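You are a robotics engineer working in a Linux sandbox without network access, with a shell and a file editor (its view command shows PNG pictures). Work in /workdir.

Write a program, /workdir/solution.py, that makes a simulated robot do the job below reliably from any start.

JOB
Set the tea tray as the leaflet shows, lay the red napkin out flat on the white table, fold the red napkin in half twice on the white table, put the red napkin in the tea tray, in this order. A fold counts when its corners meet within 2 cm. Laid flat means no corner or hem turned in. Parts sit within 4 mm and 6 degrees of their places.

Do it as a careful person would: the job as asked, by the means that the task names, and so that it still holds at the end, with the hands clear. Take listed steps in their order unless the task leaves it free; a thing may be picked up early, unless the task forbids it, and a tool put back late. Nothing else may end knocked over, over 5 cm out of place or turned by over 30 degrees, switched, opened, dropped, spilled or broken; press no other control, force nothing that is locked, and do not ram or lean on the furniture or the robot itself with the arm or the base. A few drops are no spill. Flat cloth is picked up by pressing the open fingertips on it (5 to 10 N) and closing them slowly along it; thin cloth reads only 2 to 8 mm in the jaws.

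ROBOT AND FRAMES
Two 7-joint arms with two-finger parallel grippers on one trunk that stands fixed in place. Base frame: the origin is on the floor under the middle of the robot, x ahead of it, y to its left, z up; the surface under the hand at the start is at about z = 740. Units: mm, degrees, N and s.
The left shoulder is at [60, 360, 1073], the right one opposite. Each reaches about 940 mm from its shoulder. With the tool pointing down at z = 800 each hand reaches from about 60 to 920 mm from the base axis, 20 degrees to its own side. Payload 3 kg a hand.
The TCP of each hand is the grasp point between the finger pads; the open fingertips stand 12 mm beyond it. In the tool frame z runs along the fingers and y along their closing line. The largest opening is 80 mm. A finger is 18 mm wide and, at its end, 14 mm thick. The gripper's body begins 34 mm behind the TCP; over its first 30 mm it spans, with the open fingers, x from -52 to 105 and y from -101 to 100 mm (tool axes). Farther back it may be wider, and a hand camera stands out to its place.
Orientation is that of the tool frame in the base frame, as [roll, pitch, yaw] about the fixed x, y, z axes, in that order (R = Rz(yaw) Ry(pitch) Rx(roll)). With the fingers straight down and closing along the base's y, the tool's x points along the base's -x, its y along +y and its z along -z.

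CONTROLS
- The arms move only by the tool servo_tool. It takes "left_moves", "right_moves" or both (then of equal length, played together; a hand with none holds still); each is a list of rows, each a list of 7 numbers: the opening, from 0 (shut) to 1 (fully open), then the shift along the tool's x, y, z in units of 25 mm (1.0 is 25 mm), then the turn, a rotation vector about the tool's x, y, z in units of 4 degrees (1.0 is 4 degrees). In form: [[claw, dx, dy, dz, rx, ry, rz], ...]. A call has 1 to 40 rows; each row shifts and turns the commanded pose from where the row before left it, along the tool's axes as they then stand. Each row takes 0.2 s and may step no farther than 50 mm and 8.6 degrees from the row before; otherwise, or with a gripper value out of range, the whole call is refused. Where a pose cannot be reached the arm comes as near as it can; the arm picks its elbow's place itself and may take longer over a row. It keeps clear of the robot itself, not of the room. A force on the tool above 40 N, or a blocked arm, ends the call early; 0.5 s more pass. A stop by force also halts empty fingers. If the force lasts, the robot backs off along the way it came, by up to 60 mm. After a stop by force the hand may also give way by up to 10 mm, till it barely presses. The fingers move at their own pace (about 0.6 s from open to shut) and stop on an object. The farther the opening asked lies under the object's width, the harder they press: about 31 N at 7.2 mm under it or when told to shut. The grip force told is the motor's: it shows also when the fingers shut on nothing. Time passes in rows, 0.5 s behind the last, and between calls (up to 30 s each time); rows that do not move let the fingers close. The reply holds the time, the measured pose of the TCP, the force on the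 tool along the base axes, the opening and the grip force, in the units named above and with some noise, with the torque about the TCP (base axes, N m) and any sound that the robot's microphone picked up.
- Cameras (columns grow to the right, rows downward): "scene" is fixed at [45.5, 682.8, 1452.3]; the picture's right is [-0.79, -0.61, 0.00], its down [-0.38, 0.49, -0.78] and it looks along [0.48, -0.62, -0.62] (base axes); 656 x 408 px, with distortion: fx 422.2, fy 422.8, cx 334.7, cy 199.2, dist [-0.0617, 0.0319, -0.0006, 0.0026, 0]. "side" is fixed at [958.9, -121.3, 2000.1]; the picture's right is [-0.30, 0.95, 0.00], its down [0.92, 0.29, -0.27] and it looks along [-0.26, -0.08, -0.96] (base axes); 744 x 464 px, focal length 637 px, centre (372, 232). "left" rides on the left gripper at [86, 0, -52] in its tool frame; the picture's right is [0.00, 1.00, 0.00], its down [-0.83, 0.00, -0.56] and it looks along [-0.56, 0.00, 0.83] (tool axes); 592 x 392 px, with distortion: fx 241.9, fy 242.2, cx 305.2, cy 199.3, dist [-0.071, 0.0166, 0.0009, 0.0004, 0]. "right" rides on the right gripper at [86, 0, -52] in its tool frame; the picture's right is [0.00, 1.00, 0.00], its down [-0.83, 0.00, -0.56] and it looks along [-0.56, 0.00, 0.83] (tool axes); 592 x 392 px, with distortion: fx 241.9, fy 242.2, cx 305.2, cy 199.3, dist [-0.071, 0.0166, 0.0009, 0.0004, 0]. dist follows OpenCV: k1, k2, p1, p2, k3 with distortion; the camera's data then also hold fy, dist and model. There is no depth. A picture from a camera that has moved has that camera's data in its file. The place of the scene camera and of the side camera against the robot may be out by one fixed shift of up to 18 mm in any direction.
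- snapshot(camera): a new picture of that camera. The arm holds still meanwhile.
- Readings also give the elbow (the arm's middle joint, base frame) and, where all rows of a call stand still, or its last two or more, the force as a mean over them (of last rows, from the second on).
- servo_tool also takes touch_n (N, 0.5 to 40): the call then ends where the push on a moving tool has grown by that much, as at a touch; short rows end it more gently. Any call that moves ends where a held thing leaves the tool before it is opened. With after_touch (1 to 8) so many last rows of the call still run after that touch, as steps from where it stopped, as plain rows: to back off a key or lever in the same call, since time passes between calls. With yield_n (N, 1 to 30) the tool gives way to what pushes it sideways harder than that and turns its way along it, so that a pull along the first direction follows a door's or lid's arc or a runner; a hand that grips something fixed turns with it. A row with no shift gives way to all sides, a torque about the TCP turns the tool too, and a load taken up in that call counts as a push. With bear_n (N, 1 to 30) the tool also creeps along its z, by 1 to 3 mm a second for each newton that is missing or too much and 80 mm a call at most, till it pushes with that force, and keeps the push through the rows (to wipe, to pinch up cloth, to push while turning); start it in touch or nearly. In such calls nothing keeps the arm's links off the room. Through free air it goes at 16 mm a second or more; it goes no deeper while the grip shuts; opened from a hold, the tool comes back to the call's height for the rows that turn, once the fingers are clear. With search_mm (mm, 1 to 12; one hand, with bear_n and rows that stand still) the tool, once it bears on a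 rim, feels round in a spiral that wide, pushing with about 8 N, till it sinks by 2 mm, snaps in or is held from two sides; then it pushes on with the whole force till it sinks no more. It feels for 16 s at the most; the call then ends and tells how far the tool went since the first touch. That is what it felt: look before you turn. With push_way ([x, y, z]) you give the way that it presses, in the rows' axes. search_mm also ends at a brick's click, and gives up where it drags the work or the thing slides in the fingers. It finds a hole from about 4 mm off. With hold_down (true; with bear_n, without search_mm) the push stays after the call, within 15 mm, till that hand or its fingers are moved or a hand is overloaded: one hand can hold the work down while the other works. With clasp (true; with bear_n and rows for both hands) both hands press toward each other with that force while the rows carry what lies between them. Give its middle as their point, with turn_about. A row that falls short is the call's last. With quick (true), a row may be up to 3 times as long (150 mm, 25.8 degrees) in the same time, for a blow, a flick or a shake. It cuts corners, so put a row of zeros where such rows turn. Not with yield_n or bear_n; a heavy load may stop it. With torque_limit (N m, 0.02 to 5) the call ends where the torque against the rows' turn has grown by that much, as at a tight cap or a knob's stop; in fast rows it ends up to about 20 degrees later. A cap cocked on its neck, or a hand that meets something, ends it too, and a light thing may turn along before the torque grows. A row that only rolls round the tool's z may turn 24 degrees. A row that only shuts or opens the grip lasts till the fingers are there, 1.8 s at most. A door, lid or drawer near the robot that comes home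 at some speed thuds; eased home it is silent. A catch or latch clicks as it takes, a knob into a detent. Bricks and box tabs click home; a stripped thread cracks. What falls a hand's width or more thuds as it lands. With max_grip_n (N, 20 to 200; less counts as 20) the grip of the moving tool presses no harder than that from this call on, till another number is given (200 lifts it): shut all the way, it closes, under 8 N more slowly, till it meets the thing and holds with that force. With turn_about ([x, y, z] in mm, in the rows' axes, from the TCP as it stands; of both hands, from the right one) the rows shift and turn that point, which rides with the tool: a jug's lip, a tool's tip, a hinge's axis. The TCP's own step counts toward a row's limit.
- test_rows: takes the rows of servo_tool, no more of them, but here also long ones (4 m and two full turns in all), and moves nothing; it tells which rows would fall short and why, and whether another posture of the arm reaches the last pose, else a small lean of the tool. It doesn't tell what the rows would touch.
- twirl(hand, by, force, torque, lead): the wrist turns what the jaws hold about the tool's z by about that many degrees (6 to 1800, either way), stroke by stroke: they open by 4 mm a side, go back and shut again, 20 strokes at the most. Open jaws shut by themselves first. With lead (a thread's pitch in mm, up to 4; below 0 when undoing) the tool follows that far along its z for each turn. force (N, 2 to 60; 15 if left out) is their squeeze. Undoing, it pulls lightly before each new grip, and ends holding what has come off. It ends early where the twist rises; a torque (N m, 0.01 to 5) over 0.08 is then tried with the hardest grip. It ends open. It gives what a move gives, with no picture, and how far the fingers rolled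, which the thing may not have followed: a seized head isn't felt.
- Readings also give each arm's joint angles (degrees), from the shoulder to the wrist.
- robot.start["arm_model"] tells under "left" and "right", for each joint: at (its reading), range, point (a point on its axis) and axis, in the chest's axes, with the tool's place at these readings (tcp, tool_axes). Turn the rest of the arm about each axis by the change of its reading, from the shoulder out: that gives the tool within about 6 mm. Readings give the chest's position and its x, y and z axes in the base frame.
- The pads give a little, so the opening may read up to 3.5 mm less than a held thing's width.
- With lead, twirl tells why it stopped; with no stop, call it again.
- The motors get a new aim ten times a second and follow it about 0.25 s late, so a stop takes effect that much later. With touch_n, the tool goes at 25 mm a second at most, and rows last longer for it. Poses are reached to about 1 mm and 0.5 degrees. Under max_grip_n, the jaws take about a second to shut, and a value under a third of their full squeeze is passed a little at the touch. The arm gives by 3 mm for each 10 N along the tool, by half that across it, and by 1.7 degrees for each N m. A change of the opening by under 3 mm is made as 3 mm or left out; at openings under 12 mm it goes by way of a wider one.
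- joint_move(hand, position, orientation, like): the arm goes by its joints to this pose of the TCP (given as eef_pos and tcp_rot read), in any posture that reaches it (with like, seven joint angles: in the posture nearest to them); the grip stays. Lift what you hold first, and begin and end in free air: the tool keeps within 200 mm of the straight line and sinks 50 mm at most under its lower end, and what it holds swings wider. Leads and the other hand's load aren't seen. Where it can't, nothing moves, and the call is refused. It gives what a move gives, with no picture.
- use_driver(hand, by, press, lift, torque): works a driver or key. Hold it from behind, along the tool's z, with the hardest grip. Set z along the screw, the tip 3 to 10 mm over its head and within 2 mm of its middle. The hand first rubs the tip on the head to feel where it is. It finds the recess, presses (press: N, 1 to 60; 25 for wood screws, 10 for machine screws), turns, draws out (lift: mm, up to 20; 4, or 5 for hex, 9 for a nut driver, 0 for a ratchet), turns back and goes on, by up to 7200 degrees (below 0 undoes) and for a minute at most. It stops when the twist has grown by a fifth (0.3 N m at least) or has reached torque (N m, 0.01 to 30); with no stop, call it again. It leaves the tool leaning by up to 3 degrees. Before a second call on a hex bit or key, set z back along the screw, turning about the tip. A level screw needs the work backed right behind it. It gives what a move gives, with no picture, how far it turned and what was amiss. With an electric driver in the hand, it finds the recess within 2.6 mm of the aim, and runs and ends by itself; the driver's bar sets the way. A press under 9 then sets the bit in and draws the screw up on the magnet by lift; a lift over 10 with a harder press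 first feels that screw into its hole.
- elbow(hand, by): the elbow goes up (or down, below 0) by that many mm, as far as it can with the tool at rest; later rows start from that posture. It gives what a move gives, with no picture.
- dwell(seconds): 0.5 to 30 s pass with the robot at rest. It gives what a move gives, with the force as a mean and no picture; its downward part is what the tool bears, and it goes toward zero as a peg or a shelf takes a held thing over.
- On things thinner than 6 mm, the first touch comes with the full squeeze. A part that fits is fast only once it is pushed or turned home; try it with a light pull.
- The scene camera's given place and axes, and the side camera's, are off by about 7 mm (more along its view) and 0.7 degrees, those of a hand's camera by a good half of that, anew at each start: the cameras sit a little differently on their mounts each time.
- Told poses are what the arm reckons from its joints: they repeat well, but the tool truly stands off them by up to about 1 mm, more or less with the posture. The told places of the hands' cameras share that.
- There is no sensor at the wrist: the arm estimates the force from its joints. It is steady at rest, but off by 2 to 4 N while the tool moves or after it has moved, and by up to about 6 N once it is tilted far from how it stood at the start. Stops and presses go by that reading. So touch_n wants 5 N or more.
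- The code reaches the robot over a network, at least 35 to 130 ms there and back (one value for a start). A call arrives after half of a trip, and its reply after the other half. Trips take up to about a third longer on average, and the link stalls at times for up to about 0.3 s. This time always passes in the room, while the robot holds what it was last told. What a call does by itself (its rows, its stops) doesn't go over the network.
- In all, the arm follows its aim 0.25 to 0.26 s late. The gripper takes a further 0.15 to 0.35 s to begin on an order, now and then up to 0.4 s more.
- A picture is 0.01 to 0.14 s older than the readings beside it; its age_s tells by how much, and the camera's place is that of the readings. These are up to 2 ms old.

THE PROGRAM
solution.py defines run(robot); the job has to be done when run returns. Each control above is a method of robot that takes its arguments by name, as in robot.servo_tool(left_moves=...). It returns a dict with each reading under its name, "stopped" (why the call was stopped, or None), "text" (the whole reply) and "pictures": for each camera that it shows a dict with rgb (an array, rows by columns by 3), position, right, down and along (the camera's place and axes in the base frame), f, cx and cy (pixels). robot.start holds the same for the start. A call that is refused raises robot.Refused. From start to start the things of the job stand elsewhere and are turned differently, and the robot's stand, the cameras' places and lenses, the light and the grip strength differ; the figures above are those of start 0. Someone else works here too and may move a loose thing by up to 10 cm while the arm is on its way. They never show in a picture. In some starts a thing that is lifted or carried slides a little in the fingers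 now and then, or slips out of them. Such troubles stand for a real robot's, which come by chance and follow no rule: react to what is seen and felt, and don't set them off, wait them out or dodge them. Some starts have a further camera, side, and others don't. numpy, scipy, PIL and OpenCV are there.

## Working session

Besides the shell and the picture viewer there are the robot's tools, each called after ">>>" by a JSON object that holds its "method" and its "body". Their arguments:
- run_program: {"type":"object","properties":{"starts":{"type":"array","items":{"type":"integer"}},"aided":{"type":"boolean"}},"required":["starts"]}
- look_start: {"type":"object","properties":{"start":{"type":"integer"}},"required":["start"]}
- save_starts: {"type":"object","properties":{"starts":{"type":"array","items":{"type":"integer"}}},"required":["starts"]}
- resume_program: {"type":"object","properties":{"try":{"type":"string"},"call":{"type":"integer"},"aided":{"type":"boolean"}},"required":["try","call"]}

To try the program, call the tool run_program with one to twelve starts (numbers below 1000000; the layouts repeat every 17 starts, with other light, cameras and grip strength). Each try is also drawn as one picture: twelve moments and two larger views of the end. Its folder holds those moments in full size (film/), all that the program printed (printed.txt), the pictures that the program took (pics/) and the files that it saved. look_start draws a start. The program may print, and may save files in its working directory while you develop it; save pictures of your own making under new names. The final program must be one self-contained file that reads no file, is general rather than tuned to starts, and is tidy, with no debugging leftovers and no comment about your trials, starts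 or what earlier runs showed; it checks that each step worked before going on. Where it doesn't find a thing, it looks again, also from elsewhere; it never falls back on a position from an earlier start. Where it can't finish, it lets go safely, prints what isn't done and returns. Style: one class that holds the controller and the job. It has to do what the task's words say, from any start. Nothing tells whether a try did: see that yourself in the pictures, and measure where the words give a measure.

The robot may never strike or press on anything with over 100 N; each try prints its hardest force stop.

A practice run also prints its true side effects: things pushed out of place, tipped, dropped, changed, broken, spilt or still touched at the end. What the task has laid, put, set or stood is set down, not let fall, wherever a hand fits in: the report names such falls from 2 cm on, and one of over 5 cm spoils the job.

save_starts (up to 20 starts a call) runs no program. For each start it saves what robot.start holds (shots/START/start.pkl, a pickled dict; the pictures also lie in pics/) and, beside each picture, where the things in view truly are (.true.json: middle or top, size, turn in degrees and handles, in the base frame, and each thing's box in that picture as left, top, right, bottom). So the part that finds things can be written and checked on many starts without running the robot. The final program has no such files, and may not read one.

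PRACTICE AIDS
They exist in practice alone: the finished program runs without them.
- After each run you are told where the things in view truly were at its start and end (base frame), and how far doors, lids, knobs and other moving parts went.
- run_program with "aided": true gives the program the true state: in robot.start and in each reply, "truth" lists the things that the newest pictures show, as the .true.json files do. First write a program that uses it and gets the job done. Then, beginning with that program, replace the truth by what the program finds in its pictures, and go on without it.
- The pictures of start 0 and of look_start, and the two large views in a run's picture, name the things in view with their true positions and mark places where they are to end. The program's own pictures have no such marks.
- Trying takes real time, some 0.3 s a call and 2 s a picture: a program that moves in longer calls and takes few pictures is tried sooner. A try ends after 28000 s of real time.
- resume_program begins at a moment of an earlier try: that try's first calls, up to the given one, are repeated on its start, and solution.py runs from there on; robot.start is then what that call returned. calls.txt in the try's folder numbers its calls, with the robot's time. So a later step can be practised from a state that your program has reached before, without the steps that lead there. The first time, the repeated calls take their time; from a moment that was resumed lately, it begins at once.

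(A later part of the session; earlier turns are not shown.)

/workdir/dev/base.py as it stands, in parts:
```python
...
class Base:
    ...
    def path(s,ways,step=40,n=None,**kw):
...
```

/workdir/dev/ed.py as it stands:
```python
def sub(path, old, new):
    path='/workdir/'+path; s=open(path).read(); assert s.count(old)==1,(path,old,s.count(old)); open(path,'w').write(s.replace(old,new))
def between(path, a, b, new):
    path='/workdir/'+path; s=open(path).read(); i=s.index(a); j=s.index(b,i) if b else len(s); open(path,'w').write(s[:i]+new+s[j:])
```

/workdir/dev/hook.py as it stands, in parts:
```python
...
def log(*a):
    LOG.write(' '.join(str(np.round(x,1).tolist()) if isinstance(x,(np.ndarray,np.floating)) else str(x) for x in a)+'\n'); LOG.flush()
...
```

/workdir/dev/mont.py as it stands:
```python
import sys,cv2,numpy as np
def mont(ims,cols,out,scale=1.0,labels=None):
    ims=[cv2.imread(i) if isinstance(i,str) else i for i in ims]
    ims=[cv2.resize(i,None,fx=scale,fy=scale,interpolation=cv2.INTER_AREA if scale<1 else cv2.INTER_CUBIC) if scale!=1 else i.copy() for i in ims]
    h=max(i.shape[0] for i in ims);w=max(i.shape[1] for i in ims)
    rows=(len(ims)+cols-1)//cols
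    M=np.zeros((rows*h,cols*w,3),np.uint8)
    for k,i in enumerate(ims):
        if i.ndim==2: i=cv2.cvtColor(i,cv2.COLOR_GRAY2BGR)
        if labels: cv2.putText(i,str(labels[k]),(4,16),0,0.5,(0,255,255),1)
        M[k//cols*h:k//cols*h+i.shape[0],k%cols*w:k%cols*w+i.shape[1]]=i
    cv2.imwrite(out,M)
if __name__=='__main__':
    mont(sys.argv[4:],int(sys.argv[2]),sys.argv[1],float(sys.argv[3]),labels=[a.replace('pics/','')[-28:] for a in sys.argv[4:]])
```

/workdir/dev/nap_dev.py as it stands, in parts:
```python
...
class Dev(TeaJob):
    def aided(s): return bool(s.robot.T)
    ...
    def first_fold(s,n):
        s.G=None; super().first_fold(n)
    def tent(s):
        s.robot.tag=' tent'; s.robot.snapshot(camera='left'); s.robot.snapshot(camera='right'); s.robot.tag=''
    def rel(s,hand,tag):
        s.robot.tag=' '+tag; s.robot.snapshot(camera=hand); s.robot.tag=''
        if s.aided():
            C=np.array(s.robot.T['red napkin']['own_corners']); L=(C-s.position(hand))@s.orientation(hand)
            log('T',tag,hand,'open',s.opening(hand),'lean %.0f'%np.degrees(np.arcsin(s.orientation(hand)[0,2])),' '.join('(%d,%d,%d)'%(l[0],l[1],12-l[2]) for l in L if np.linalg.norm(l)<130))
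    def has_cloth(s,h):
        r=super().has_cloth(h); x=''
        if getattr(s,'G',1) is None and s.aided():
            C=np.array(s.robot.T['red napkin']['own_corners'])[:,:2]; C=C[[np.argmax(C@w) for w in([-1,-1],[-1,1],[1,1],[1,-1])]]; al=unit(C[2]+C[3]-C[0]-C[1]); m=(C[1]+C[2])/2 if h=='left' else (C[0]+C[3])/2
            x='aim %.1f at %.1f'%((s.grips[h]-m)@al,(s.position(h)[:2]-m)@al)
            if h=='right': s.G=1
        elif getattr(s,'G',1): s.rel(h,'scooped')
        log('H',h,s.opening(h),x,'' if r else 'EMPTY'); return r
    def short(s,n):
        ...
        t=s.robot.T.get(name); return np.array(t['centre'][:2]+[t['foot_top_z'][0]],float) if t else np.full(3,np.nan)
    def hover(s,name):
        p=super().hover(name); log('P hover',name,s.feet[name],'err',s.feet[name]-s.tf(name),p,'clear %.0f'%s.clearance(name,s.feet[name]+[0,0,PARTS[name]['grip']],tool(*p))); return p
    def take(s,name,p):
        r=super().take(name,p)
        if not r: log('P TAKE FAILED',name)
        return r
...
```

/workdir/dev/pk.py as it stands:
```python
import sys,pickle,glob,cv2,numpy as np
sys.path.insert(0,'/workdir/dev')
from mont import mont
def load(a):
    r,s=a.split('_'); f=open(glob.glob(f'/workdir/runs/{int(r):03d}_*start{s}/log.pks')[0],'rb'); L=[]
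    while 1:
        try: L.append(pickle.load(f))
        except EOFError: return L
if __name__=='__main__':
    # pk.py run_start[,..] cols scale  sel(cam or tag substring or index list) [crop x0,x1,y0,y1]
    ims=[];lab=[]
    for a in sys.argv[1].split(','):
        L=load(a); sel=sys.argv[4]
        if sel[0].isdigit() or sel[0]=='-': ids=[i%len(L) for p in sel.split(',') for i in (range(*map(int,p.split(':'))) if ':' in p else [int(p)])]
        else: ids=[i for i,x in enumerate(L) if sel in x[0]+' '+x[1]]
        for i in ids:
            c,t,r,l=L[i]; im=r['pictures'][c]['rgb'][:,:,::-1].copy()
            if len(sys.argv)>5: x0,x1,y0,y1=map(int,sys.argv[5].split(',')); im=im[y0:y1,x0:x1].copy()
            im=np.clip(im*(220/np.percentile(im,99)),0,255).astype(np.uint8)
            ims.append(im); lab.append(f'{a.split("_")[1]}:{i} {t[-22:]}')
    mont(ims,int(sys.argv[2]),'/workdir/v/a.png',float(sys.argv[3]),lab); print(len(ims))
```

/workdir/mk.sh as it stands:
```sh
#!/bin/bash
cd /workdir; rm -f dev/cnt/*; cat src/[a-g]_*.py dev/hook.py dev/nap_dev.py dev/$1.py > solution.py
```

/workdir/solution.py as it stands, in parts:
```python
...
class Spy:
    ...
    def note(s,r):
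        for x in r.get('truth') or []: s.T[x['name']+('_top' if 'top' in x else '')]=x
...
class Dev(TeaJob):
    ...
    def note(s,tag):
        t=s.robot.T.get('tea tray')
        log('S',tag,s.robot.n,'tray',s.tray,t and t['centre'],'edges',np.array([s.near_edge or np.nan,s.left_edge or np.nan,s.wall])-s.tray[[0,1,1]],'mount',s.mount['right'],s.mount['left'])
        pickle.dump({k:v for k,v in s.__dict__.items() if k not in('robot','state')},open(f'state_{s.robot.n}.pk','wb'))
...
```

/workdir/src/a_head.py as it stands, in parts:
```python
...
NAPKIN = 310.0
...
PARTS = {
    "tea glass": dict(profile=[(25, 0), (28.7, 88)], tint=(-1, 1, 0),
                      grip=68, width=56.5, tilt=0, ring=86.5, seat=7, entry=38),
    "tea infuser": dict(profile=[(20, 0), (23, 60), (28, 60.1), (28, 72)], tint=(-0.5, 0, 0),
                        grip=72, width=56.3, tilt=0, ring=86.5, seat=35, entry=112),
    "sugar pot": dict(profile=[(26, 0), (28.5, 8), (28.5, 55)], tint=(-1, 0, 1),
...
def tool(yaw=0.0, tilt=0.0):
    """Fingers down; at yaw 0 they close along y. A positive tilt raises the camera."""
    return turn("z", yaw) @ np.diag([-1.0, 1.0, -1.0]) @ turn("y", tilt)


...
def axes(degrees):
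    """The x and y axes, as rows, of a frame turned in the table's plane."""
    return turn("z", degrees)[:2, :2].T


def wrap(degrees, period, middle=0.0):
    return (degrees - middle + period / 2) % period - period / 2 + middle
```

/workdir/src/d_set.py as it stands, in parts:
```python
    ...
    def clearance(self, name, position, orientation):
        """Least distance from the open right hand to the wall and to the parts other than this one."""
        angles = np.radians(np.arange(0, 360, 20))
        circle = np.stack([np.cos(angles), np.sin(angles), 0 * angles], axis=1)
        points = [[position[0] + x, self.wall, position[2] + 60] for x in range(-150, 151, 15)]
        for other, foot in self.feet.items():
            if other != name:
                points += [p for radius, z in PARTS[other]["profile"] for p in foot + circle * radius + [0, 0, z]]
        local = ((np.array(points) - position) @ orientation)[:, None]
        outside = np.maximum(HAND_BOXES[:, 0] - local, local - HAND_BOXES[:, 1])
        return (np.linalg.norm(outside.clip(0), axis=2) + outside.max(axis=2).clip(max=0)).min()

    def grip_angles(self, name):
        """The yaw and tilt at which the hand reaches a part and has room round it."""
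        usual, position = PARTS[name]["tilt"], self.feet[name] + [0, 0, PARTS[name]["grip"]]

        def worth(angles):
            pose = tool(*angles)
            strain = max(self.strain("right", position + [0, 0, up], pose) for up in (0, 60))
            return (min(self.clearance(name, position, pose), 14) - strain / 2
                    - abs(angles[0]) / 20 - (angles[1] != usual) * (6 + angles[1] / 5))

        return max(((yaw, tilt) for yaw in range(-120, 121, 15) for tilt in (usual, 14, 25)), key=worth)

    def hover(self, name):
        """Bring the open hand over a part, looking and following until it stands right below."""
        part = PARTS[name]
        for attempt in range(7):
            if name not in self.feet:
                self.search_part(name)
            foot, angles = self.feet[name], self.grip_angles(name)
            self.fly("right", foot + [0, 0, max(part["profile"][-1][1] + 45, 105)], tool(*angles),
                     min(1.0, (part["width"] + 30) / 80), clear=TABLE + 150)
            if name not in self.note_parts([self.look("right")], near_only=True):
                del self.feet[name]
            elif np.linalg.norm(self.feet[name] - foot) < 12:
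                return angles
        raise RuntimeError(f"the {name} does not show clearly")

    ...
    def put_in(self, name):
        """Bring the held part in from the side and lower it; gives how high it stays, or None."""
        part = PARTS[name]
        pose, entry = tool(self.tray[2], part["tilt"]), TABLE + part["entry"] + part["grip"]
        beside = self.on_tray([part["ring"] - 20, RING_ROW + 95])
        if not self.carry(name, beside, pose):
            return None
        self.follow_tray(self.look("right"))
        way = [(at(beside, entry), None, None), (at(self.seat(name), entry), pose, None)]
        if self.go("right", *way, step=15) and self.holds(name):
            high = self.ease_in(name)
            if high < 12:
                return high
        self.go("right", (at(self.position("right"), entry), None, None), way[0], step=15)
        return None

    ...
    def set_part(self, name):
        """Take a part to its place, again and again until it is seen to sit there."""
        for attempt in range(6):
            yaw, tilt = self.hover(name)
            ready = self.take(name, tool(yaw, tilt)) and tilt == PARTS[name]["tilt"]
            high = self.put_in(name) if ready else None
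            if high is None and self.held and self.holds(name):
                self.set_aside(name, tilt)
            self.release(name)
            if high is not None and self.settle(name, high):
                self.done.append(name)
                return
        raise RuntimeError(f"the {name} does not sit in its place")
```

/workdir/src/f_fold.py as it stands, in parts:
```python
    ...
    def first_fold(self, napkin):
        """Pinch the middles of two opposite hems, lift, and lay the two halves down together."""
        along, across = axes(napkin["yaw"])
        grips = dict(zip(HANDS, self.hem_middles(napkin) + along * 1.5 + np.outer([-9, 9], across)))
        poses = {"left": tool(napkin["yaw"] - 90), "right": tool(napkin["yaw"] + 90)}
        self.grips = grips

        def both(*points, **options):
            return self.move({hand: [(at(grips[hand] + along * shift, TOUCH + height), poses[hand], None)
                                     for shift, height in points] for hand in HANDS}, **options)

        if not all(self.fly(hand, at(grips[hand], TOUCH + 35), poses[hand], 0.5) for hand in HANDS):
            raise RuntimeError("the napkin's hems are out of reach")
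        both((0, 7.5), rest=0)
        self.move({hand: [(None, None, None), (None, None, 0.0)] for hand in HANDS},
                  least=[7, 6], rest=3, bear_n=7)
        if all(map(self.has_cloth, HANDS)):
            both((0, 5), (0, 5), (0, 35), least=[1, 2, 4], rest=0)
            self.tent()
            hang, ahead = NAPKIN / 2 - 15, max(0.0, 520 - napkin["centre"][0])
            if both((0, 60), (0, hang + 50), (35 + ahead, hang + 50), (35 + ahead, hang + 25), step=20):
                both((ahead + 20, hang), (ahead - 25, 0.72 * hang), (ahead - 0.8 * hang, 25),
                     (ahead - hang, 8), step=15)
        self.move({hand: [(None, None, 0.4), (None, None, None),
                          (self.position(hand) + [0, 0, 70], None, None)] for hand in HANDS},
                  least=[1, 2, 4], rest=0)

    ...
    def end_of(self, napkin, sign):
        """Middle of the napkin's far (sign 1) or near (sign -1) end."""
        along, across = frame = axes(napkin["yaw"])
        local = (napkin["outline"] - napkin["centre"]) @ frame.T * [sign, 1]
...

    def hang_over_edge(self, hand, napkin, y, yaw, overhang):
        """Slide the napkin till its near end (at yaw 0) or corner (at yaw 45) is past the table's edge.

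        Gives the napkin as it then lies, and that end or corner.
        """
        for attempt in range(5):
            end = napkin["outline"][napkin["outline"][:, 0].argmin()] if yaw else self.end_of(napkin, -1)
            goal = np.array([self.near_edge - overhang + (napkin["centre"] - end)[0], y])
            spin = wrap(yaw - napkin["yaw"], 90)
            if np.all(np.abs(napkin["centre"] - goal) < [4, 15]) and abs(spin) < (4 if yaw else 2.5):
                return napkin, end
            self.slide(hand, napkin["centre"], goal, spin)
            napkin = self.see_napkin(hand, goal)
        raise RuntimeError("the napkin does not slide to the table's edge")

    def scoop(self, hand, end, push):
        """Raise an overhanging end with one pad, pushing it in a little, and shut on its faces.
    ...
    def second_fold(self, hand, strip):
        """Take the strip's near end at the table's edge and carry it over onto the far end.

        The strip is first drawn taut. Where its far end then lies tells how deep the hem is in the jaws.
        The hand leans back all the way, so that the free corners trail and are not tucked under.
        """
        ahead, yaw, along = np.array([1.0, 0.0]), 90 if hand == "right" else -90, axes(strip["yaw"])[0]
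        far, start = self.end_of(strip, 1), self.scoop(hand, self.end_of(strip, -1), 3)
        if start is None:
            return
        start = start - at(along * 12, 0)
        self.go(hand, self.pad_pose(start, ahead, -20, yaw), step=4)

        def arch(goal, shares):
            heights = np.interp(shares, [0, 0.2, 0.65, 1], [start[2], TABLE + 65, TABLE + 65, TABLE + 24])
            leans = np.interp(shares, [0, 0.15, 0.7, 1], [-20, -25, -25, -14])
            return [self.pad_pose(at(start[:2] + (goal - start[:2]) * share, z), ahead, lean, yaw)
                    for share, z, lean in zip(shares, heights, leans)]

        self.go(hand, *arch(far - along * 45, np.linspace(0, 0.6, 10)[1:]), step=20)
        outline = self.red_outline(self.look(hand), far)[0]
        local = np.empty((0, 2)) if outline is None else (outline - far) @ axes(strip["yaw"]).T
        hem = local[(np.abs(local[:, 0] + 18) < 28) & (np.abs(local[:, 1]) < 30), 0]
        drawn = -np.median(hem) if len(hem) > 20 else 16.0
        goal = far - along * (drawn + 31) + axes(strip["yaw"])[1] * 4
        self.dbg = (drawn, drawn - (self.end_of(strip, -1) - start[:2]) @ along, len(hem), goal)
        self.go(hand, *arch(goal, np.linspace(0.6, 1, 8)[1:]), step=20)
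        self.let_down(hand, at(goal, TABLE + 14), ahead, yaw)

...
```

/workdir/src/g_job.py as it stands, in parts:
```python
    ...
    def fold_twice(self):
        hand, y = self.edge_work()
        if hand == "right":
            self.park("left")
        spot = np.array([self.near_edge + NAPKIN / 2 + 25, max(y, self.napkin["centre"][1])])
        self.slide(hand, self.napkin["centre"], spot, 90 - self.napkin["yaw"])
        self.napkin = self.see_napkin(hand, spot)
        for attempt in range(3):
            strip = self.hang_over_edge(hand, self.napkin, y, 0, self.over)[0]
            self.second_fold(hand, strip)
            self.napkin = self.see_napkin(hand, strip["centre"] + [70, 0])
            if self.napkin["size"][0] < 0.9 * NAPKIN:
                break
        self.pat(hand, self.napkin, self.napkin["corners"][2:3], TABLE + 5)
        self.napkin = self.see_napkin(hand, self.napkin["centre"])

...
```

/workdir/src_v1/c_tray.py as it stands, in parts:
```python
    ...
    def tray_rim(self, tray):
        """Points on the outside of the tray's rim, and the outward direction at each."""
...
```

```bash
cd /workdir; for d in runs/070_* runs/071_*; do echo $d; grep -E "^(S|N) " $d/log.txt | cut -c1-170; done
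```

```text
runs/070_start42
S restored _start42 0.9
N c[-70. 290.] yaw 1.5 size [166. 160.] gap 6 area 0.26 | [630 159](4,1,2) (0,0,3) (-19,1,8) (-1,-6,1) top 764.0 max 24
S stroke 25 110 7 15 0.8
N c[-70. 290.] yaw 1.5 size [165. 158.] gap 6 area 0.26 | [630 159](4,1,2) (0,0,3) (-19,1,8) (-1,-6,1) top 764.0 max 24
S stroke 25 110 5 15 0.8
N c[-49. 289.] yaw -14.0 size [165. 161.] gap 6 area 0.26 | [670 137](4,0,2) (0,0,3) (-13,-1,8) (-4,-5,1) top 756.0 max 18
S stroke 20 110 3.5 15 0.8
N c[ 37. 262.] yaw -19.0 size [179. 160.] gap 20 area 0.26 | [754 104](3,0,2) (0,0,3) (-13,1,8) (-4,-5,1) top 777.0 max 17
S stroke -15 10 7 15 0.8
N c[ 33. 264.] yaw -19.0 size [170. 161.] gap 11 area 0.26 | [754 103](4,1,2) (0,0,3) (-13,2,8) (-4,-4,1) top 777.0 max 18
S stroke 25 110 5 15 0.8
N c[ 58. 265.] yaw -34.5 size [167. 163.] gap 12 area 0.25 | [786  74](3,0,2) (0,0,3) (-8,-2,8) (-6,-3,1) top 780.0 max 13
S stroke -15 10 5 15 0.8
N c[ 61. 264.] yaw -33.5 size [165. 161.] gap 8 area 0.25 | [793  70](3,-1,2) (0,0,3) (-9,-1,8) (-6,-3,1) top 781.0 max 13
S stroke 25 110 5 15 0.8
N c[ 83. 260.] yaw 39.5 size [163. 163.] gap 14 area 0.25 | [813  45](3,-2,2) (0,0,3) (-7,-7,8) (-6,-2,1) top 784.0 max 13
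S stroke 45 -5 6 15 0.8
N c[ 18. 230.] yaw -24.5 size [159. 162.] gap 18 area 0.24 | [746  60](2,1,2) (0,0,3) (-6,-12,8) (-7,-3,1) top 790.0 max 16
S stroke 45 -5 4.5 15 0.8
N c[ -3. 250.] yaw -13.0 size [165. 162.] gap 8 area 0.26 | [717  95](3,0,2) (0,0,3) (-8,-7,8) (-6,-5,1) top 773.0 max 14
runs/071_start38
S restored _start38 0.8
N c[-70. 289.] yaw 0.0 size [165. 162.] gap 8 area 0.26 | [566  52](22,1,3) (0,0,3) (-9,-1,4) (16,-3,1) top 760.0 max 31
S stroke 25 110 7 15 0.8
N c[-70. 289.] yaw 0.0 size [165. 162.] gap 9 area 0.26 | [565  53](23,0,3) (0,0,3) (-9,-2,4) (17,-4,1) top 758.0 max 32
S stroke 25 110 5 15 0.8
N c[-70. 289.] yaw 0.0 size [165. 162.] gap 9 area 0.26 | [565  53](23,0,3) (0,0,3) (-8,-2,4) (17,-4,1) top 757.0 max 31
S stroke 20 110 3.5 15 0.8
N c[-13. 276.] yaw -21.5 size [166. 158.] gap 8 area 0.26 | [643  17](23,-10,3) (0,0,3) (-6,-5,4) (16,-12,1) top 765.0 max 29
S stroke -15 10 7 15 0.8
N c[ -1. 272.] yaw -21.5 size [167. 160.] gap 11 area 0.26 | [656  12](23,-10,3) (0,0,3) (-6,-4,4) (16,-11,1) top 766.0 max 30
S stroke 25 110 5 15 0.8
N c[  1. 271.] yaw -23.5 size [167. 159.] gap 11 area 0.26 | [659   8](23,-10,3) (0,0,3) (-6,-4,4) (16,-12,1) top 767.0 max 30
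S stroke -15 10 5 15 0.8
N c[ 11. 265.] yaw -24.0 size [167. 159.] gap 14 area 0.25 | [670   3](23,-10,3) (0,0,3) (-6,-5,4) (16,-12,1) top 773.0 max 29
S stroke 25 110 5 15 0.8
N c[ 11. 266.] yaw -24.0 size [167. 160.] gap 15 area 0.26 | [670   3](23,-10,3) (0,0,3) (-6,-5,4) (16,-12,1) top 773.0 max 29
S stroke 45 -5 6 15 0.8
N c[-13. 274.] yaw -26.0 size [178. 159.] gap 12 area 0.27 | [646   9](30,-14,3) (0,0,3) (-9,-3,4) (23,-15,1) top 769.0 max 41
S stroke 45 -5 4.5 15 0.8
N c[-29. 278.] yaw -26.5 size [179. 162.] gap 12 area 0.28 | [630  13](31,-14,3) (0,0,3) (-10,-2,4) (24,-15,1) top 763.0 max 43
```

```bash
cd /workdir && for n in 14 15 16 17 18 19 20 21 22 23 24 25 26 27 28 30 31 32 33 34 35 36 37; do echo "e$n: $(grep -h "VAR\|k%" dev/e$n.py | head -2 | cut -c1-210 | tr -s ' ')"; done; cat dev/e32.py | cut -c1-200 | head -40
```

```text
e14: 
e15: 
e16: 
e17:  off,H,short=[(45,85,22),(72,85,22),(58,70,20)][k%3]; log('VAR',off,H,short)
e18:  H,short=[(85,25),(110,25)][k%2]; log('VAR',H,short,C)
e19: 
e20: 
e21: 
e22: 
e23: VARS={'A':dict(H=70,lean=lambda t:36*t-20,off=0),
 v=VARS[name]; spot=np.array([s.near_edge+140,y])
e24:  H,pull,t1=[(60,12,-25),(70,12,-20),(50,12,-25)][k%3]
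e25: 
e26: 
e27: 
e28: 
e30:  n=s.see_napkin('left',s.work_spot()); s.fold1(n,[(-6,-6),(6,6)][k%2]); s.park('right'); s.see_napkin('left',s.work_spot())
e31:  for c in combos[k%2*12:][:12]: s.trial(*c)
e32: 
e33:  for c in combos[k%2*9:][:9]: s.trial(*c)
e34: 
e35: 
e36: 
e37: 
class X(Dev):
    def stretch(self, napkin):
        """Press near two opposite hems with both hands and draw them apart, which opens pleats."""
        along, across = axes(napkin["yaw"])
        local = (napkin["outline"] - napkin["centre"]) @ axes(napkin["yaw"]).T
        lanes = {shift: local[np.abs(local[:, 0] - shift) < 10, 1] for shift in (-90, 0, 50)}
        shift = min(lanes, key=lambda shift: np.ptp(lanes[shift]))
        slack = (NAPKIN + 3 - np.ptp(lanes[shift])) / 2 + 4
        sides = {"left": (1, lanes[shift].max()), "right": (-1, lanes[shift].min())}
        def spot(hand, out): return napkin["centre"] + along * shift + across * (sides[hand][1] + sides[hand][0] * (out - 25))
        for hand in HANDS:
            self.fly(hand, at(spot(hand, 0), TOUCH + 30), tool(napkin["yaw"] - 90 * sides[hand][0]), 0.8)
        self.move({hand: [(at(spot(hand, 0), TOUCH + 5), None, None)] for hand in HANDS}, rest=0)
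        self.move({hand: [(None, None, None), (at(spot(hand, slack), self.position(hand)[2]), None, None)] for hand in HANDS}, least=[6,5], step=6, rest=1, bear_n=4)
        log('T stretch',shift,slack,self.state['left_contact_force'],self.state['right_contact_force'],self.state['stopped'])
        self.move({hand: [(self.position(hand) + [0, 0, 50], None, None)] for hand in HANDS}, rest=0)
        self.park("right")
def run(robot):
    s=X(Spy(robot)); s.auto(59,'flat' ); home=s.work_spot()
    n=s.see_napkin('left',home); s.slide('left',n['centre'],home,90-n['yaw'])
    for i in range(3): n=s.see_napkin('left',home); s.stretch(n)
    s.see_napkin('left',home)
```

```bash
cd /workdir && cut -c1-200 dev/e23.py | head -40; for d in $(grep -l "^VAR" runs/0[2-5]*/log.txt | tail -14); do echo $d $(grep -E "^VAR" $d | cut -c1-60|tr '\n' ' ') ; done
```

```text
VARS={'A':dict(H=70,lean=lambda t:36*t-20,off=0),
 'B':dict(H=70,lean=lambda t:np.interp(t,[0,.12,.7,1],[-20,-30,-30,16]),off=0),
 'C':dict(H=45,lean=lambda t:np.interp(t,[0,.15,.7,1],[-20,-25,-25,16]),off=0),
 'D':dict(H=70,lean=lambda t:np.interp(t,[0,.12,.7,1],[-20,-30,-30,16]),off=14),
}
def trial(s,hand,y,name,last=False):
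    v=VARS[name]; spot=np.array([s.near_edge+140,y])
    for i in range(4):
        strip=TeaJob.see_napkin(s,hand,spot)
        goal=np.array([s.near_edge - OVERHANG + (strip["centre"] - s.end_of(strip, -1))[0], y])
        if np.all(np.abs(strip["centre"] - goal) < [4, 25]) and abs(strip["yaw"]) < 3: break
        s.slide(hand, strip["centre"], goal, -strip["yaw"])
    C0=np.array(s.robot.T['red napkin']['own_corners']); o=np.argsort(C0[:,0])[::-1]; C0=C0[o]
    if np.linalg.norm(C0[2]-C0[3])>22 or np.linalg.norm(C0[0]-C0[1])>22: log('T bad start',C0.astype(int).tolist()); return False
    ahead, yaw, (along,across) = np.array([1.0, 0.0]), 90 if hand == "right" else -90, axes(strip["yaw"])
    near, far = s.end_of(strip, -1)+across*v['off'], s.end_of(strip, 1)+across*v['off']
    start = s.scoop(hand, near) - at(along * v.get('pull',16), 0)
    s.go(hand, s.pad_pose(start, ahead, -20, yaw), step=4)
    def tip(goal,t): return start + (at(goal, TABLE + 14) - start) * t * (1 + 0.15 * np.sin(np.pi * t)) + [0, 0, v['H'] * np.sin(np.pi * t)]
    def arch(goal, shares): return [s.pad_pose(tip(goal,t), ahead, v['lean'](t), yaw) for t in shares]
    def rel(p):
        s.robot.tag=' '+name; s.robot.snapshot(camera=hand); s.robot.tag=''; C=np.array(s.robot.T['red napkin']['own_corners'])[o]; return C, ' '.join('(%d,%d,%d)'%(c[0]-p[0],c[1]-c0[1],c[2]-p[2]) for
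    s.go(hand, *arch(far - along * 45, np.linspace(0, 0.6, 9)[1:]), step=20)
    C,mid=rel(tip(far-along*45,.6)); drawn=(C0-C)[:2,0].mean()-2.5; depth = drawn - (near - start[:2]) @ along
    goal = far - along * (drawn + depth + 4)
    s.go(hand, *arch(goal, np.linspace(0.6, 1, 8)[1:]), step=20)
    C,end=rel(tip(goal,1)); log('T',name,'drawn %.0f depth %.0f'%(drawn,depth),'mid',mid,'end',end)
    if last:
        s.let_down(hand, at(goal, TABLE + 14), ahead, yaw); s.see_napkin(hand,strip['centre']+[70,0]); return True
    e=start+[50,0,-4]
    back=[s.pad_pose(e+(at(goal,TABLE+14)-e)*t+[0,0,70*np.sin(np.pi*t)],ahead,28*t-12,yaw) for t in np.linspace(1,0,12)[1:]]
    s.go(hand,*back,step=30); s.let_down(hand,e,-ahead,yaw)
    return True
def run(robot):
    s=Dev(Spy(robot)); s.restore('035_start9/state_162','035_start7/state_167'); k=counter()
    hand='left' if s.tray[0]>700 else 'right'; y=s.position(hand)[1]
    for i,n in enumerate('CDBACDBA'):
        if not trial(s,hand,y,n,i==7): break
runs/022_start1/log.txt VAR 1 80 50 call 63
runs/022_start10/log.txt VAR 10 80 50 call 61
runs/022_start11/log.txt VAR 11 80 70 call 53
runs/022_start2/log.txt VAR 2 40 50 call 61
runs/022_start3/log.txt VAR 3 80 70 call 65
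runs/022_start4/log.txt VAR 4 40 70 call 61
runs/022_start5/log.txt VAR 5 40 50 call 83
runs/022_start6/log.txt VAR 6 40 50 call 57
runs/022_start7/log.txt VAR 7 40 70 call 53
runs/022_start8/log.txt VAR 8 40 70 call 61
runs/022_start9/log.txt VAR 9 80 70 call 55
runs/026_start12/log.txt VAR 45 85 22
runs/027_start12/log.txt VAR 72 85 22
runs/028_start6/log.txt VAR 85 25 [[336.0, 0.0, 738.0], [644.0, -6.0, 741.0], [648.0
```

```bash
cd /workdir && for f in $(grep -l "^F2" runs/*/log.txt); do echo "$f $(grep -A4 '^F2' $f | grep -E '^F2|^N' | head -2 | sed 's/ends.*//; s/N c.*|//' | tr '\n' ' ')"; done | cut -c6-200 | sed 's/\/log.txt//'
```

```text
040_start9 F2 drawn 14.0 depth 23.8 n 40 goal [706.0, 110.3]   [735 185](-3,2,2) (0,0,3) (-4,-3,11) (-6,-3,1) top 761.0 max 10 
041_start9 F2 drawn 22.5 depth 32.3 n 40 goal [689.0, 110.0]   [711 146](14,40,5) (0,0,3) (2,31,37) (10,36,2) top 777.0 max 46 
050_start34 F2 drawn 20.9 depth 34.5 n 40 goal [681.8, 129.5]   [730 198](-2,1,2) (0,0,2) (-5,-4,9) (-5,-8,1) top 760.0 max 10 
050_start35 F2 drawn 17.9 depth 31.7 n 40 goal [686.9, 111.2]   [736 184](-4,9,2) (0,0,2) (-5,-6,9) (-9,3,1) top 761.0 max 17 
050_start36 F2 drawn 21.0 depth 35.8 n 39 goal [631.2, -23.4]   [668  49](10,6,2) (0,0,3) (-5,-2,14) (5,0,1) top 761.0 max 21 
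050_start37 F2 drawn 18.0 depth 32.9 n 39 goal [685.3, 111.5]   [745 178](-9,9,2) (0,0,2) (-2,-12,5) (-13,2,1) top 760.0 max 22 
050_start38 F2 drawn 22.5 depth 37.0 n 39 goal [529.1, -25.0]   [567  47](10,6,2) (0,0,3) (-6,-5,11) (5,1,1) top 761.0 max 21 
050_start39 F2 drawn 21.0 depth 35.4 n 40 goal [629.9, 24.9]   [669  97](8,6,2) (0,0,3) (-5,-4,10) (2,0,1) top 759.0 max 18 
050_start40 F2 drawn 18.0 depth 32.3 n 39 goal [583.8, 81.3]   [539 125](97,32,1) (0,0,16) (-6,7,5) (105,-4,2) top 780.0 max 112 
050_start41 F2 drawn 24.0 depth 38.5 n 40 goal [478.1, 178.7]   [513 253](15,4,2) (0,0,3) (-7,-3,14) (9,-2,1) top 759.0 max 26 
050_start42 F2 drawn 20.8 depth 35.7 n 40 goal [584.6, 77.3]   [620 151](12,3,1) (0,0,3) (-6,-4,17) (2,-3,1) top 763.0 max 25 
050_start43 F2 drawn 22.3 depth 37.3 n 40 goal [677.0, 108.1]   [713 182](14,4,2) (0,0,3) (-8,-3,16) (8,1,1) top 760.0 max 27 
050_start44 F2 drawn 24.0 depth 37.8 n 40 goal [629.1, 110.3]   [678 185](-3,3,2) (0,0,2) (-5,-1,6) (-7,-2,1) top 763.0 max 7 
050_start45 F2 drawn 13.5 depth 28.1 n 39 goal [635.6, 133.6]   [671 207](32,8,1) (0,0,2) (-27,-19,9) (7,-35,1) top 780.0 max 65 
051_start37 F2 drawn 22.5 depth 36.9 n 39 goal [676.3, 111.0]   [713 184](14,3,2) (0,0,3) (-6,-3,16) (10,-4,1) top 760.0 max 25 
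052_start43 F2 drawn 22.5 depth 37.6 n 39 goal [676.4, 108.0]   [715 181](11,7,2) (0,0,3) (-9,-4,20) (6,4,1) top 760.0 max 29 
063_start40 F2 drawn 21.0 depth 34.9 n 39 goal [591.7, 74.5]   [629 145](0,7,2) (0,0,3) (-7,-2,17) (-8,4,1) top 759.0 max 19 
063_start41 F2 drawn 9.0 depth 23.8 n 39 goal [500.2, 174.6]   [521 246](10,8,2) (0,0,3) (5,-14,13) (14,7,1) top 785.0 max 26 
063_start43 F2 drawn 3.6 depth 17.7 n 40 goal [708.1, 110.6]   [744 186](4,6,2) (0,0,3) (-13,1,5) (-1,0,1) top 762.0 max 18 
063_start45 F2 drawn 13.5 depth 27.8 n 39 goal [650.4, 126.1]   [690 195](7,5,2) (0,0,3) (-15,3,7) (-1,0,1) top 764.0 max 23 
069_start34 F2 drawn 18.0 depth 32.4 n 39 goal [694.0, 129.2]   [728 199](1,0,1) (0,0,2) (-2,-10,12) (-7,-5,1) top 757.0 max 15 
069_start37 F2 drawn 15.0 depth 38.6 n 40 goal [689.1, 114.5]   [726 187](3,-4,2) (0,0,2) (-8,-2,12) (-3,-9,1) top 759.0 max 15 
069_start38 F2 drawn 14.8 depth 30.4 n 40 goal [548.0, -20.2]   [566  52](22,1,3) (0,0,3) (-9,-1,4) (16,-3,1) top 760.0 max 31 
069_start40 F2 drawn 19.5 depth 33.5 n 39 goal [592.3, 80.6]   [628 152](0,2,2) (0,0,3) (-7,-4,13) (-7,-4,1) top 763.0 max 14 
069_start41 F2 drawn 7.5 depth 30.1 n 40 goal [499.6, 182.3]   [533 258](3,-1,2) (0,0,2) (-10,-3,21) (-5,-7,1) top 761.0 max 23 
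069_start42 F2 drawn 13.5 depth 28.5 n 40 goal [599.6, 81.3]   [630 159](4,1,2) (0,0,3) (-19,1,8) (-1,-6,1) top 764.0 max 24 
```

```bash
cd /workdir && cat > dev/jaw2.py <<'E'
import sys,re,glob,numpy as np,cv2
sys.path.insert(0,'/workdir/dev')
from pk import load
from mont import mont
R=[]
for f in sorted(glob.glob('/workdir/runs/*/log.txt')):
    t=open(f).read(); m=re.search(r'^F2 drawn (\S+) depth (\S+) n \d+ goal \[(\S+),.*?^N .*?\| \[ *(\d+)[^\n]*',t,re.S|re.M)
    if not m or int(f.split('/')[3][:3])<int(sys.argv[1]): continue
    a=f.split('/')[3].replace('start','')
    try: L=load(a)
    except Exception: continue
    x=[x for x in L if x[1].startswith('second_fold')]
    if not x: continue
    x=x[0]; p=x[2]['pictures'][x[0]]; cx=int(p['cx']); im=p['rgb'][255:392,cx-60:cx+60,::-1].astype(float); im=np.clip((im/np.percentile(im,97))**0.7*255,0,255).astype(np.uint8)
    im=cv2.resize(im,None,fx=1.75,fy=1.75,interpolation=cv2.INTER_CUBIC)
    R.append((int(m[4])-float(m[3]),im,f"{a[1:]}{x[0][0]} L{int(m[4])-float(m[3]):.0f} d{float(m[2]):.0f}"))
R=sorted([r for r in R if r[0]>0],key=lambda r:r[0]); mont([r[1] for r in R],6,'/workdir/v/a.png',1,[r[2] for r in R])
E
python3 dev/jaw2.py 50
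```

```text
(no output)
```

View /workdir/v/a.png

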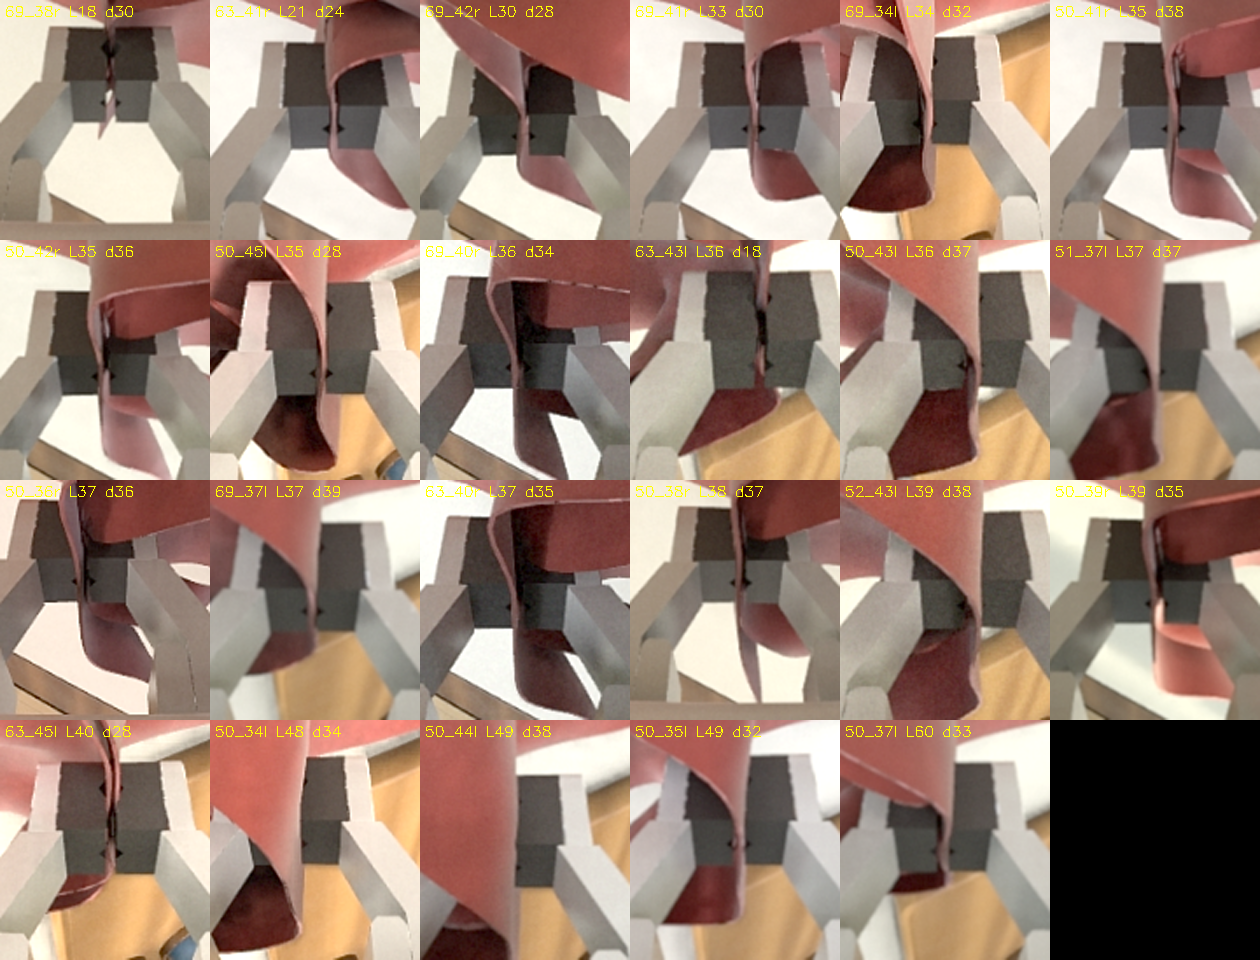

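```bash
cd /workdir && for r in 069_start{34,37,38,40,41,42} 063_start{40,43,45} 050_start{34,36,39,42}; do echo $r edge $(grep -m1 "^S flat" runs/$r/log.txt | sed 's/.*\] \[\([0-9]*\)\.0.*edges.*/\1/' | awk '{print $1-274}') $(grep -m1 "^C \[" runs/$r/log.txt) $(grep -m1 ^F2 runs/$r/log.txt | sed 's/n .*ends//'); done; grep "^N" runs/069_start45/log.txt | tail -7 | cut -c1-170; grep -n "OVERHANG\|def scoop" -r src_v1 | head
```

```text
069_start34 edge 451 C [[751, 198, 741], [442, 199, 742], [436, 194, 731], [743, 192, 741]] F2 draw [431.0, 125.2] [743.0, 125.2]
069_start37 edge 451 C [[742, 188, 743], [434, 186, 738], [430, 181, 727], [736, 183, 741]] F2 draw [426.2, 108.2] [735.2, 111.3]
069_start38 edge 301 C [[600, 53, 743], [292, 58, 742], [285, 51, 733], [594, 49, 741]] F2 draw [280.3, -21.2] [593.8, -24.6]
069_start40 edge 351 C [[647, 156, 742], [339, 156, 741], [334, 149, 732], [640, 151, 741]] F2 draw [330.8, 78.1] [642.8, 76.6]
069_start41 edge 252 C [[543, 258, 742], [236, 256, 738], [233, 250, 727], [536, 252, 741]] F2 draw [227.6, 176.0] [538.1, 178.7]
069_start42 edge 351 C [[646, 158, 742], [339, 153, 742], [335, 151, 731], [641, 151, 741]] F2 draw [330.5, 73.5] [644.2, 78.1]
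063_start40 edge 351 C [[649, 153, 742], [340, 156, 741], [337, 152, 731], [642, 149, 741]] F2 draw [331.7, 78.2] [643.7, 74.5]
063_start43 edge 451 C [[749, 191, 742], [439, 187, 742], [436, 184, 732], [744, 186, 741]] F2 draw [432.1, 106.7] [742.7, 111.5]
063_start45 edge 401 C [[703, 202, 742], [395, 204, 743], [387, 201, 738], [696, 197, 741]] F2 draw [379.9, 126.8] [694.9, 126.1]
050_start34 edge 451 C [[748, 202, 742], [440, 200, 742], [436, 195, 734], [745, 193, 741]] F2 draw [432.9, 125.9] [743.2, 130.0]
050_start36 edge 401 C [[699, 56, 742], [392, 54, 743], [386, 50, 734], [694, 50, 741]] F2 draw [382.0, -24.1] [694.0, -23.4]
050_start39 edge 401 C [[697, 103, 741], [391, 107, 742], [386, 101, 732], [691, 98, 741]] F2 draw [380.0, 27.7] [692.3, 24.4]
050_start42 edge 351 C [[652, 156, 741], [342, 157, 742], [337, 151, 731], [642, 150, 741]] F2 draw [332.1, 78.6] [647.2, 76.8]
N c[-144.  415.] yaw -2.5 size [159. 325.] gap 9 area 0.50 | [620 399](-16,-312,2) (0,0,2) (-6,9,1) (-21,-304,1) top 755.0 max 321
N c[-101.  419.] yaw -4.5 size [322. 160.] gap 9 area 0.50 | [436 347](310,-25,2) (0,0,2) (-9,-5,1) (302,-29,1) top 755.0 max 320
N c[-145.  288.] yaw 1.0 size [324. 159.] gap 12 area 0.50 | [387 203](308,3,2) (0,0,0) (-3,-6,-12) (301,-2,1) top 755.0 max 311
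N c[-148.  285.] yaw 0.5 size [324. 159.] gap 13 area 0.50 | [384 202](309,0,2) (0,0,-3) (-1,-6,-15) (301,-5,1) top 755.0 max 311
N c[-150.  285.] yaw 0.5 size [324. 159.] gap 15 area 0.50 | [383 203](309,-3,2) (0,0,-4) (0,-6,-18) (301,-8,1) top 754.0 max 310
N c[-146.  284.] yaw 0.0 size [308. 159.] gap 9 area 0.48 | [379 201](309,-4,2) (0,0,-9) (16,-7,-29) (301,-9,1) top 753.0 max 309
N c[-150.  284.] yaw -0.5 size [303. 159.] gap 7 area 0.47 | [378 202](304,-4,2) (0,0,-16) (19,-8,-32) (296,-9,1) top 753.0 max 305
src_v1/a_head.py:20:OVERHANG = 19.0                 # how far the napkin is slid past the table's edge to be taken
src_v1/f_fold.py:54:            goal = np.array([self.near_edge - OVERHANG + (napkin["centre"] - self.end_of(napkin, -1))[0], y])
src_v1/f_fold.py:69:    def scoop(self, hand, end):
```

```bash
cd /workdir && grep -h "^P sits" runs/069_*/log.txt | sed 's/P sits //; s/ off.*true//' | awk '{n=$1" "$2" "$3; sub(/ True.*/,"",n); a[n]=a[n]" "gensub(/.*high (\S+) .*/,"\\1",1)} END{for(k in a)print k,a[k]}' 2>/dev/null || grep -h "^P sits" runs/069_*/log.txt | cut -c8-45 | sort | uniq -c | head -40; grep -h "lower/ease_in" runs/069_*/log.txt | grep -vc STOP; grep -h "lower/ease_in" runs/069_*/log.txt | grep -c STOP; grep -h "^P sits" runs/069_*/log.txt | sed 's/.*true \[//; s/\]//; s/,//g' | awk '{d=sqrt($1*$1+$2*$2); if(d>m)m=d; s+=d; if($4>t)t=$4} END{print "mean",s/NR,"max",m,"tilt",t}'
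```

```text
tea glass  -0.9 -0.3 -0.2 -0.4 -0.6 -0.7 0.5 -0.2 0.9 -0.3 0.4 -0.7
sugar pot  0.9 -0.6 0.0 -0.8 0.4 0.0 1.3 -0.1 1.3 -1.5 0.0
tea infuser  0.2 0.4 0.3 3.4 0.1 0.3 1.0 0.2 1.1 0.3 0.3
milk jug  0.5 -0.6 0.1 0.0 0.0 0.5 5.6 0.8 -0.1 0.3
sugar pot lid  0.8 0.6 0.3 -0.3 1.4 0.1 0.7 0.8 0.5 0.5
0
0
mean 1.05653 max 2.5 tilt 
```

```bash
cd /workdir && cat > dev/p1.py <<'E'
import sys; sys.path.insert(0,'dev')
from ed import sub, between
F='src/f_fold.py'; G='src/g_job.py'; D='src/d_set.py'; B='src/b_core.py'
sub(F,'''        self.grips = grips
''','')
sub(F,'''            self.tent()
''','')
sub(F,'''    def hang_over_edge(self, hand, napkin, y, yaw, overhang):''','''    def near_end(self, strip):
        """Where the middle of the strip's near end would lie if it did not droop over the table's edge."""
        along, seen = axes(strip["yaw"])[0], self.end_of(strip, -1)
        return seen + along * ((self.end_of(strip, 1) - seen) @ along - NAPKIN - 2.5)

    def hang_over_edge(self, hand, napkin, y, yaw, overhang):''')
sub(F,'''if yaw else self.end_of(napkin, -1)''','''if yaw else self.near_end(napkin)''')
sub(F,'''for attempt in range(5):
            end = napkin''','''for attempt in range(7):
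            end = napkin''')
sub(F,'''< [4, 15]) and''','''< [3 + attempt / 3, 15]) and''')
sub(F,'''self.scoop(hand, self.end_of(strip, -1), 3)''','''self.scoop(hand, self.near_end(strip), 3)''')
sub(F,'(drawn + 31)','(drawn + 29)')
sub(F,'''drawn - (self.end_of(strip, -1) - start[:2])''','''drawn - (self.near_end(strip) - start[:2])''')
sub(G,'y, 0, self.over)','y, 0, 24)')
sub(D,'''        """Least distance from the open right hand to the wall and to the parts other than this one."""''','''        """Least distance from the open right hand to the wall, the tray's rim and the other parts."""''')
sub(D,'''        for other, foot in self.feet.items():
            if other != name:
                points +=''','''        points += list(self.tray_rim(self.tray)[0])
        for other, foot in self.feet.items():
            if other != name:
                points +=''')
sub(D,'''    def grip_angles(self, name):
        """The yaw and tilt at which the hand reaches a part and has room round it."""''','''    def grip_angles(self, name, failed):
        """The yaw and tilt at which the hand reaches a part and has room, away from yaws that failed."""''')
sub(D,'''            return (min(self.clearance(name, position, pose), 14) - strain / 2
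''','''            return (min(self.clearance(name, position, pose), 14) - strain / 2
                    - 12 * sum(abs(wrap(angles[0] - yaw, 180)) < 25 for yaw in failed)
''')
sub(D,'def hover(self, name):','def hover(self, name, failed):')
sub(D,'self.grip_angles(name)\n','self.grip_angles(name, failed)\n')
sub(D,'''            if high < 12:
                return high''','''            if -3 < high < 12:
                return high''')
sub(D,'''        for attempt in range(6):
            yaw, tilt = self.hover(name)
            ready = self.take(name, tool(yaw, tilt)) and tilt == PARTS[name]["tilt"]
            high = self.put_in(name) if ready else None
''','''        failed = []
        for attempt in range(7):
            yaw, tilt = self.hover(name, failed)
            taken = self.take(name, tool(yaw, tilt))
            failed = [] if taken else failed + [yaw]
            high = self.put_in(name) if taken and tilt == PARTS[name]["tilt"] else None
''')
N='dev/nap_dev.py'
sub(N,'''def hover(s,name):
        p=super().hover(name)''','''def hover(s,name,f):
        p=super().hover(name,f)''')
sub(N,'''        s.G=None; super().first_fold(n)''','''        s.G=0; super().first_fold(n); s.G=1''')
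between(N,"        if getattr(s,'G',1) is None and s.aided():","        log('H',h","        if getattr(s,'G',1): s.rel(h,'scooped')\n")
E
cat dev/ed.py; python3 dev/p1.py; grep -n -A5 "def has_cloth" dev/nap_dev.py | cut -c1-150; grep -n -B3 -A3 "H',h" dev/nap_dev.py | cut -c1-120
```

```text
def sub(path, old, new):
    path='/workdir/'+path; s=open(path).read(); assert s.count(old)==1,(path,old,s.count(old)); open(path,'w').write(s.replace(old,new))
def between(path, a, b, new):
    path='/workdir/'+path; s=open(path).read(); i=s.index(a); j=s.index(b,i) if b else len(s); open(path,'w').write(s[:i]+new+s[j:])
15:    def has_cloth(s,h):
16-        r=super().has_cloth(h); x=''
17-        if getattr(s,'G',1): s.rel(h,'scooped')
18-        log('H',h,s.opening(h),x,'' if r else 'EMPTY'); return r
19-    def short(s,n):
20-        x=''
15-    def has_cloth(s,h):
16-        r=super().has_cloth(h); x=''
17-        if getattr(s,'G',1): s.rel(h,'scooped')
18:        log('H',h,s.opening(h),x,'' if r else 'EMPTY'); return r
19-    def short(s,n):
20-        x=''
21-        if 'red napkin' in s.robot.T:
```

```bash
cd /workdir && python3 - <<'E'
import sys; sys.path.insert(0,'dev')
from ed import sub, between
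sub('src/d_set.py','list(self.tray_rim(self.tray)[0])','list(self.tray_rim(self.tray)[0] - [0, 0, 3])')
E
cat > dev/e40.py <<'E'
def run(robot):
    s=Dev(Spy(robot))
    try:
        for f,tag in((s.set_tray,'set'),(s.lay_out,'flat'),(s.fold_once,'fold1'),(s.fold_twice,'fold2'),(s.put_away,'end')):
            f(); s.note(tag)
    except RuntimeError as e: log('S FAILED',e)
E
./mk.sh e40; python3 -m pyflakes solution.py 2>/dev/null | head; python3 -c "import ast;ast.parse(open('solution.py').read())"; grep -n "near_end\|drawn + \|failed" solution.py | cut -c1-150
```

```text
536:    def grip_angles(self, name, failed):
537:        """The yaw and tilt at which the hand reaches a part and has room, away from yaws that failed."""
544:                    - 12 * sum(abs(wrap(angles[0] - yaw, 180)) < 25 for yaw in failed)
549:    def hover(self, name, failed):
555:            foot, angles = self.feet[name], self.grip_angles(name, failed)
672:        failed = []
674:            yaw, tilt = self.hover(name, failed)
676:            failed = [] if taken else failed + [yaw]
856:    def near_end(self, strip):
867:            end = napkin["outline"][napkin["outline"][:, 0].argmin()] if yaw else self.near_end(napkin)
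921:        far, start = self.end_of(strip, 1), self.scoop(hand, self.near_end(strip), 3)
938:        goal = far - along * (drawn + 29) + axes(strip["yaw"])[1] * 4
939:        self.dbg = (drawn, drawn - (self.near_end(strip) - start[:2]) @ along, len(hem), goal)
```

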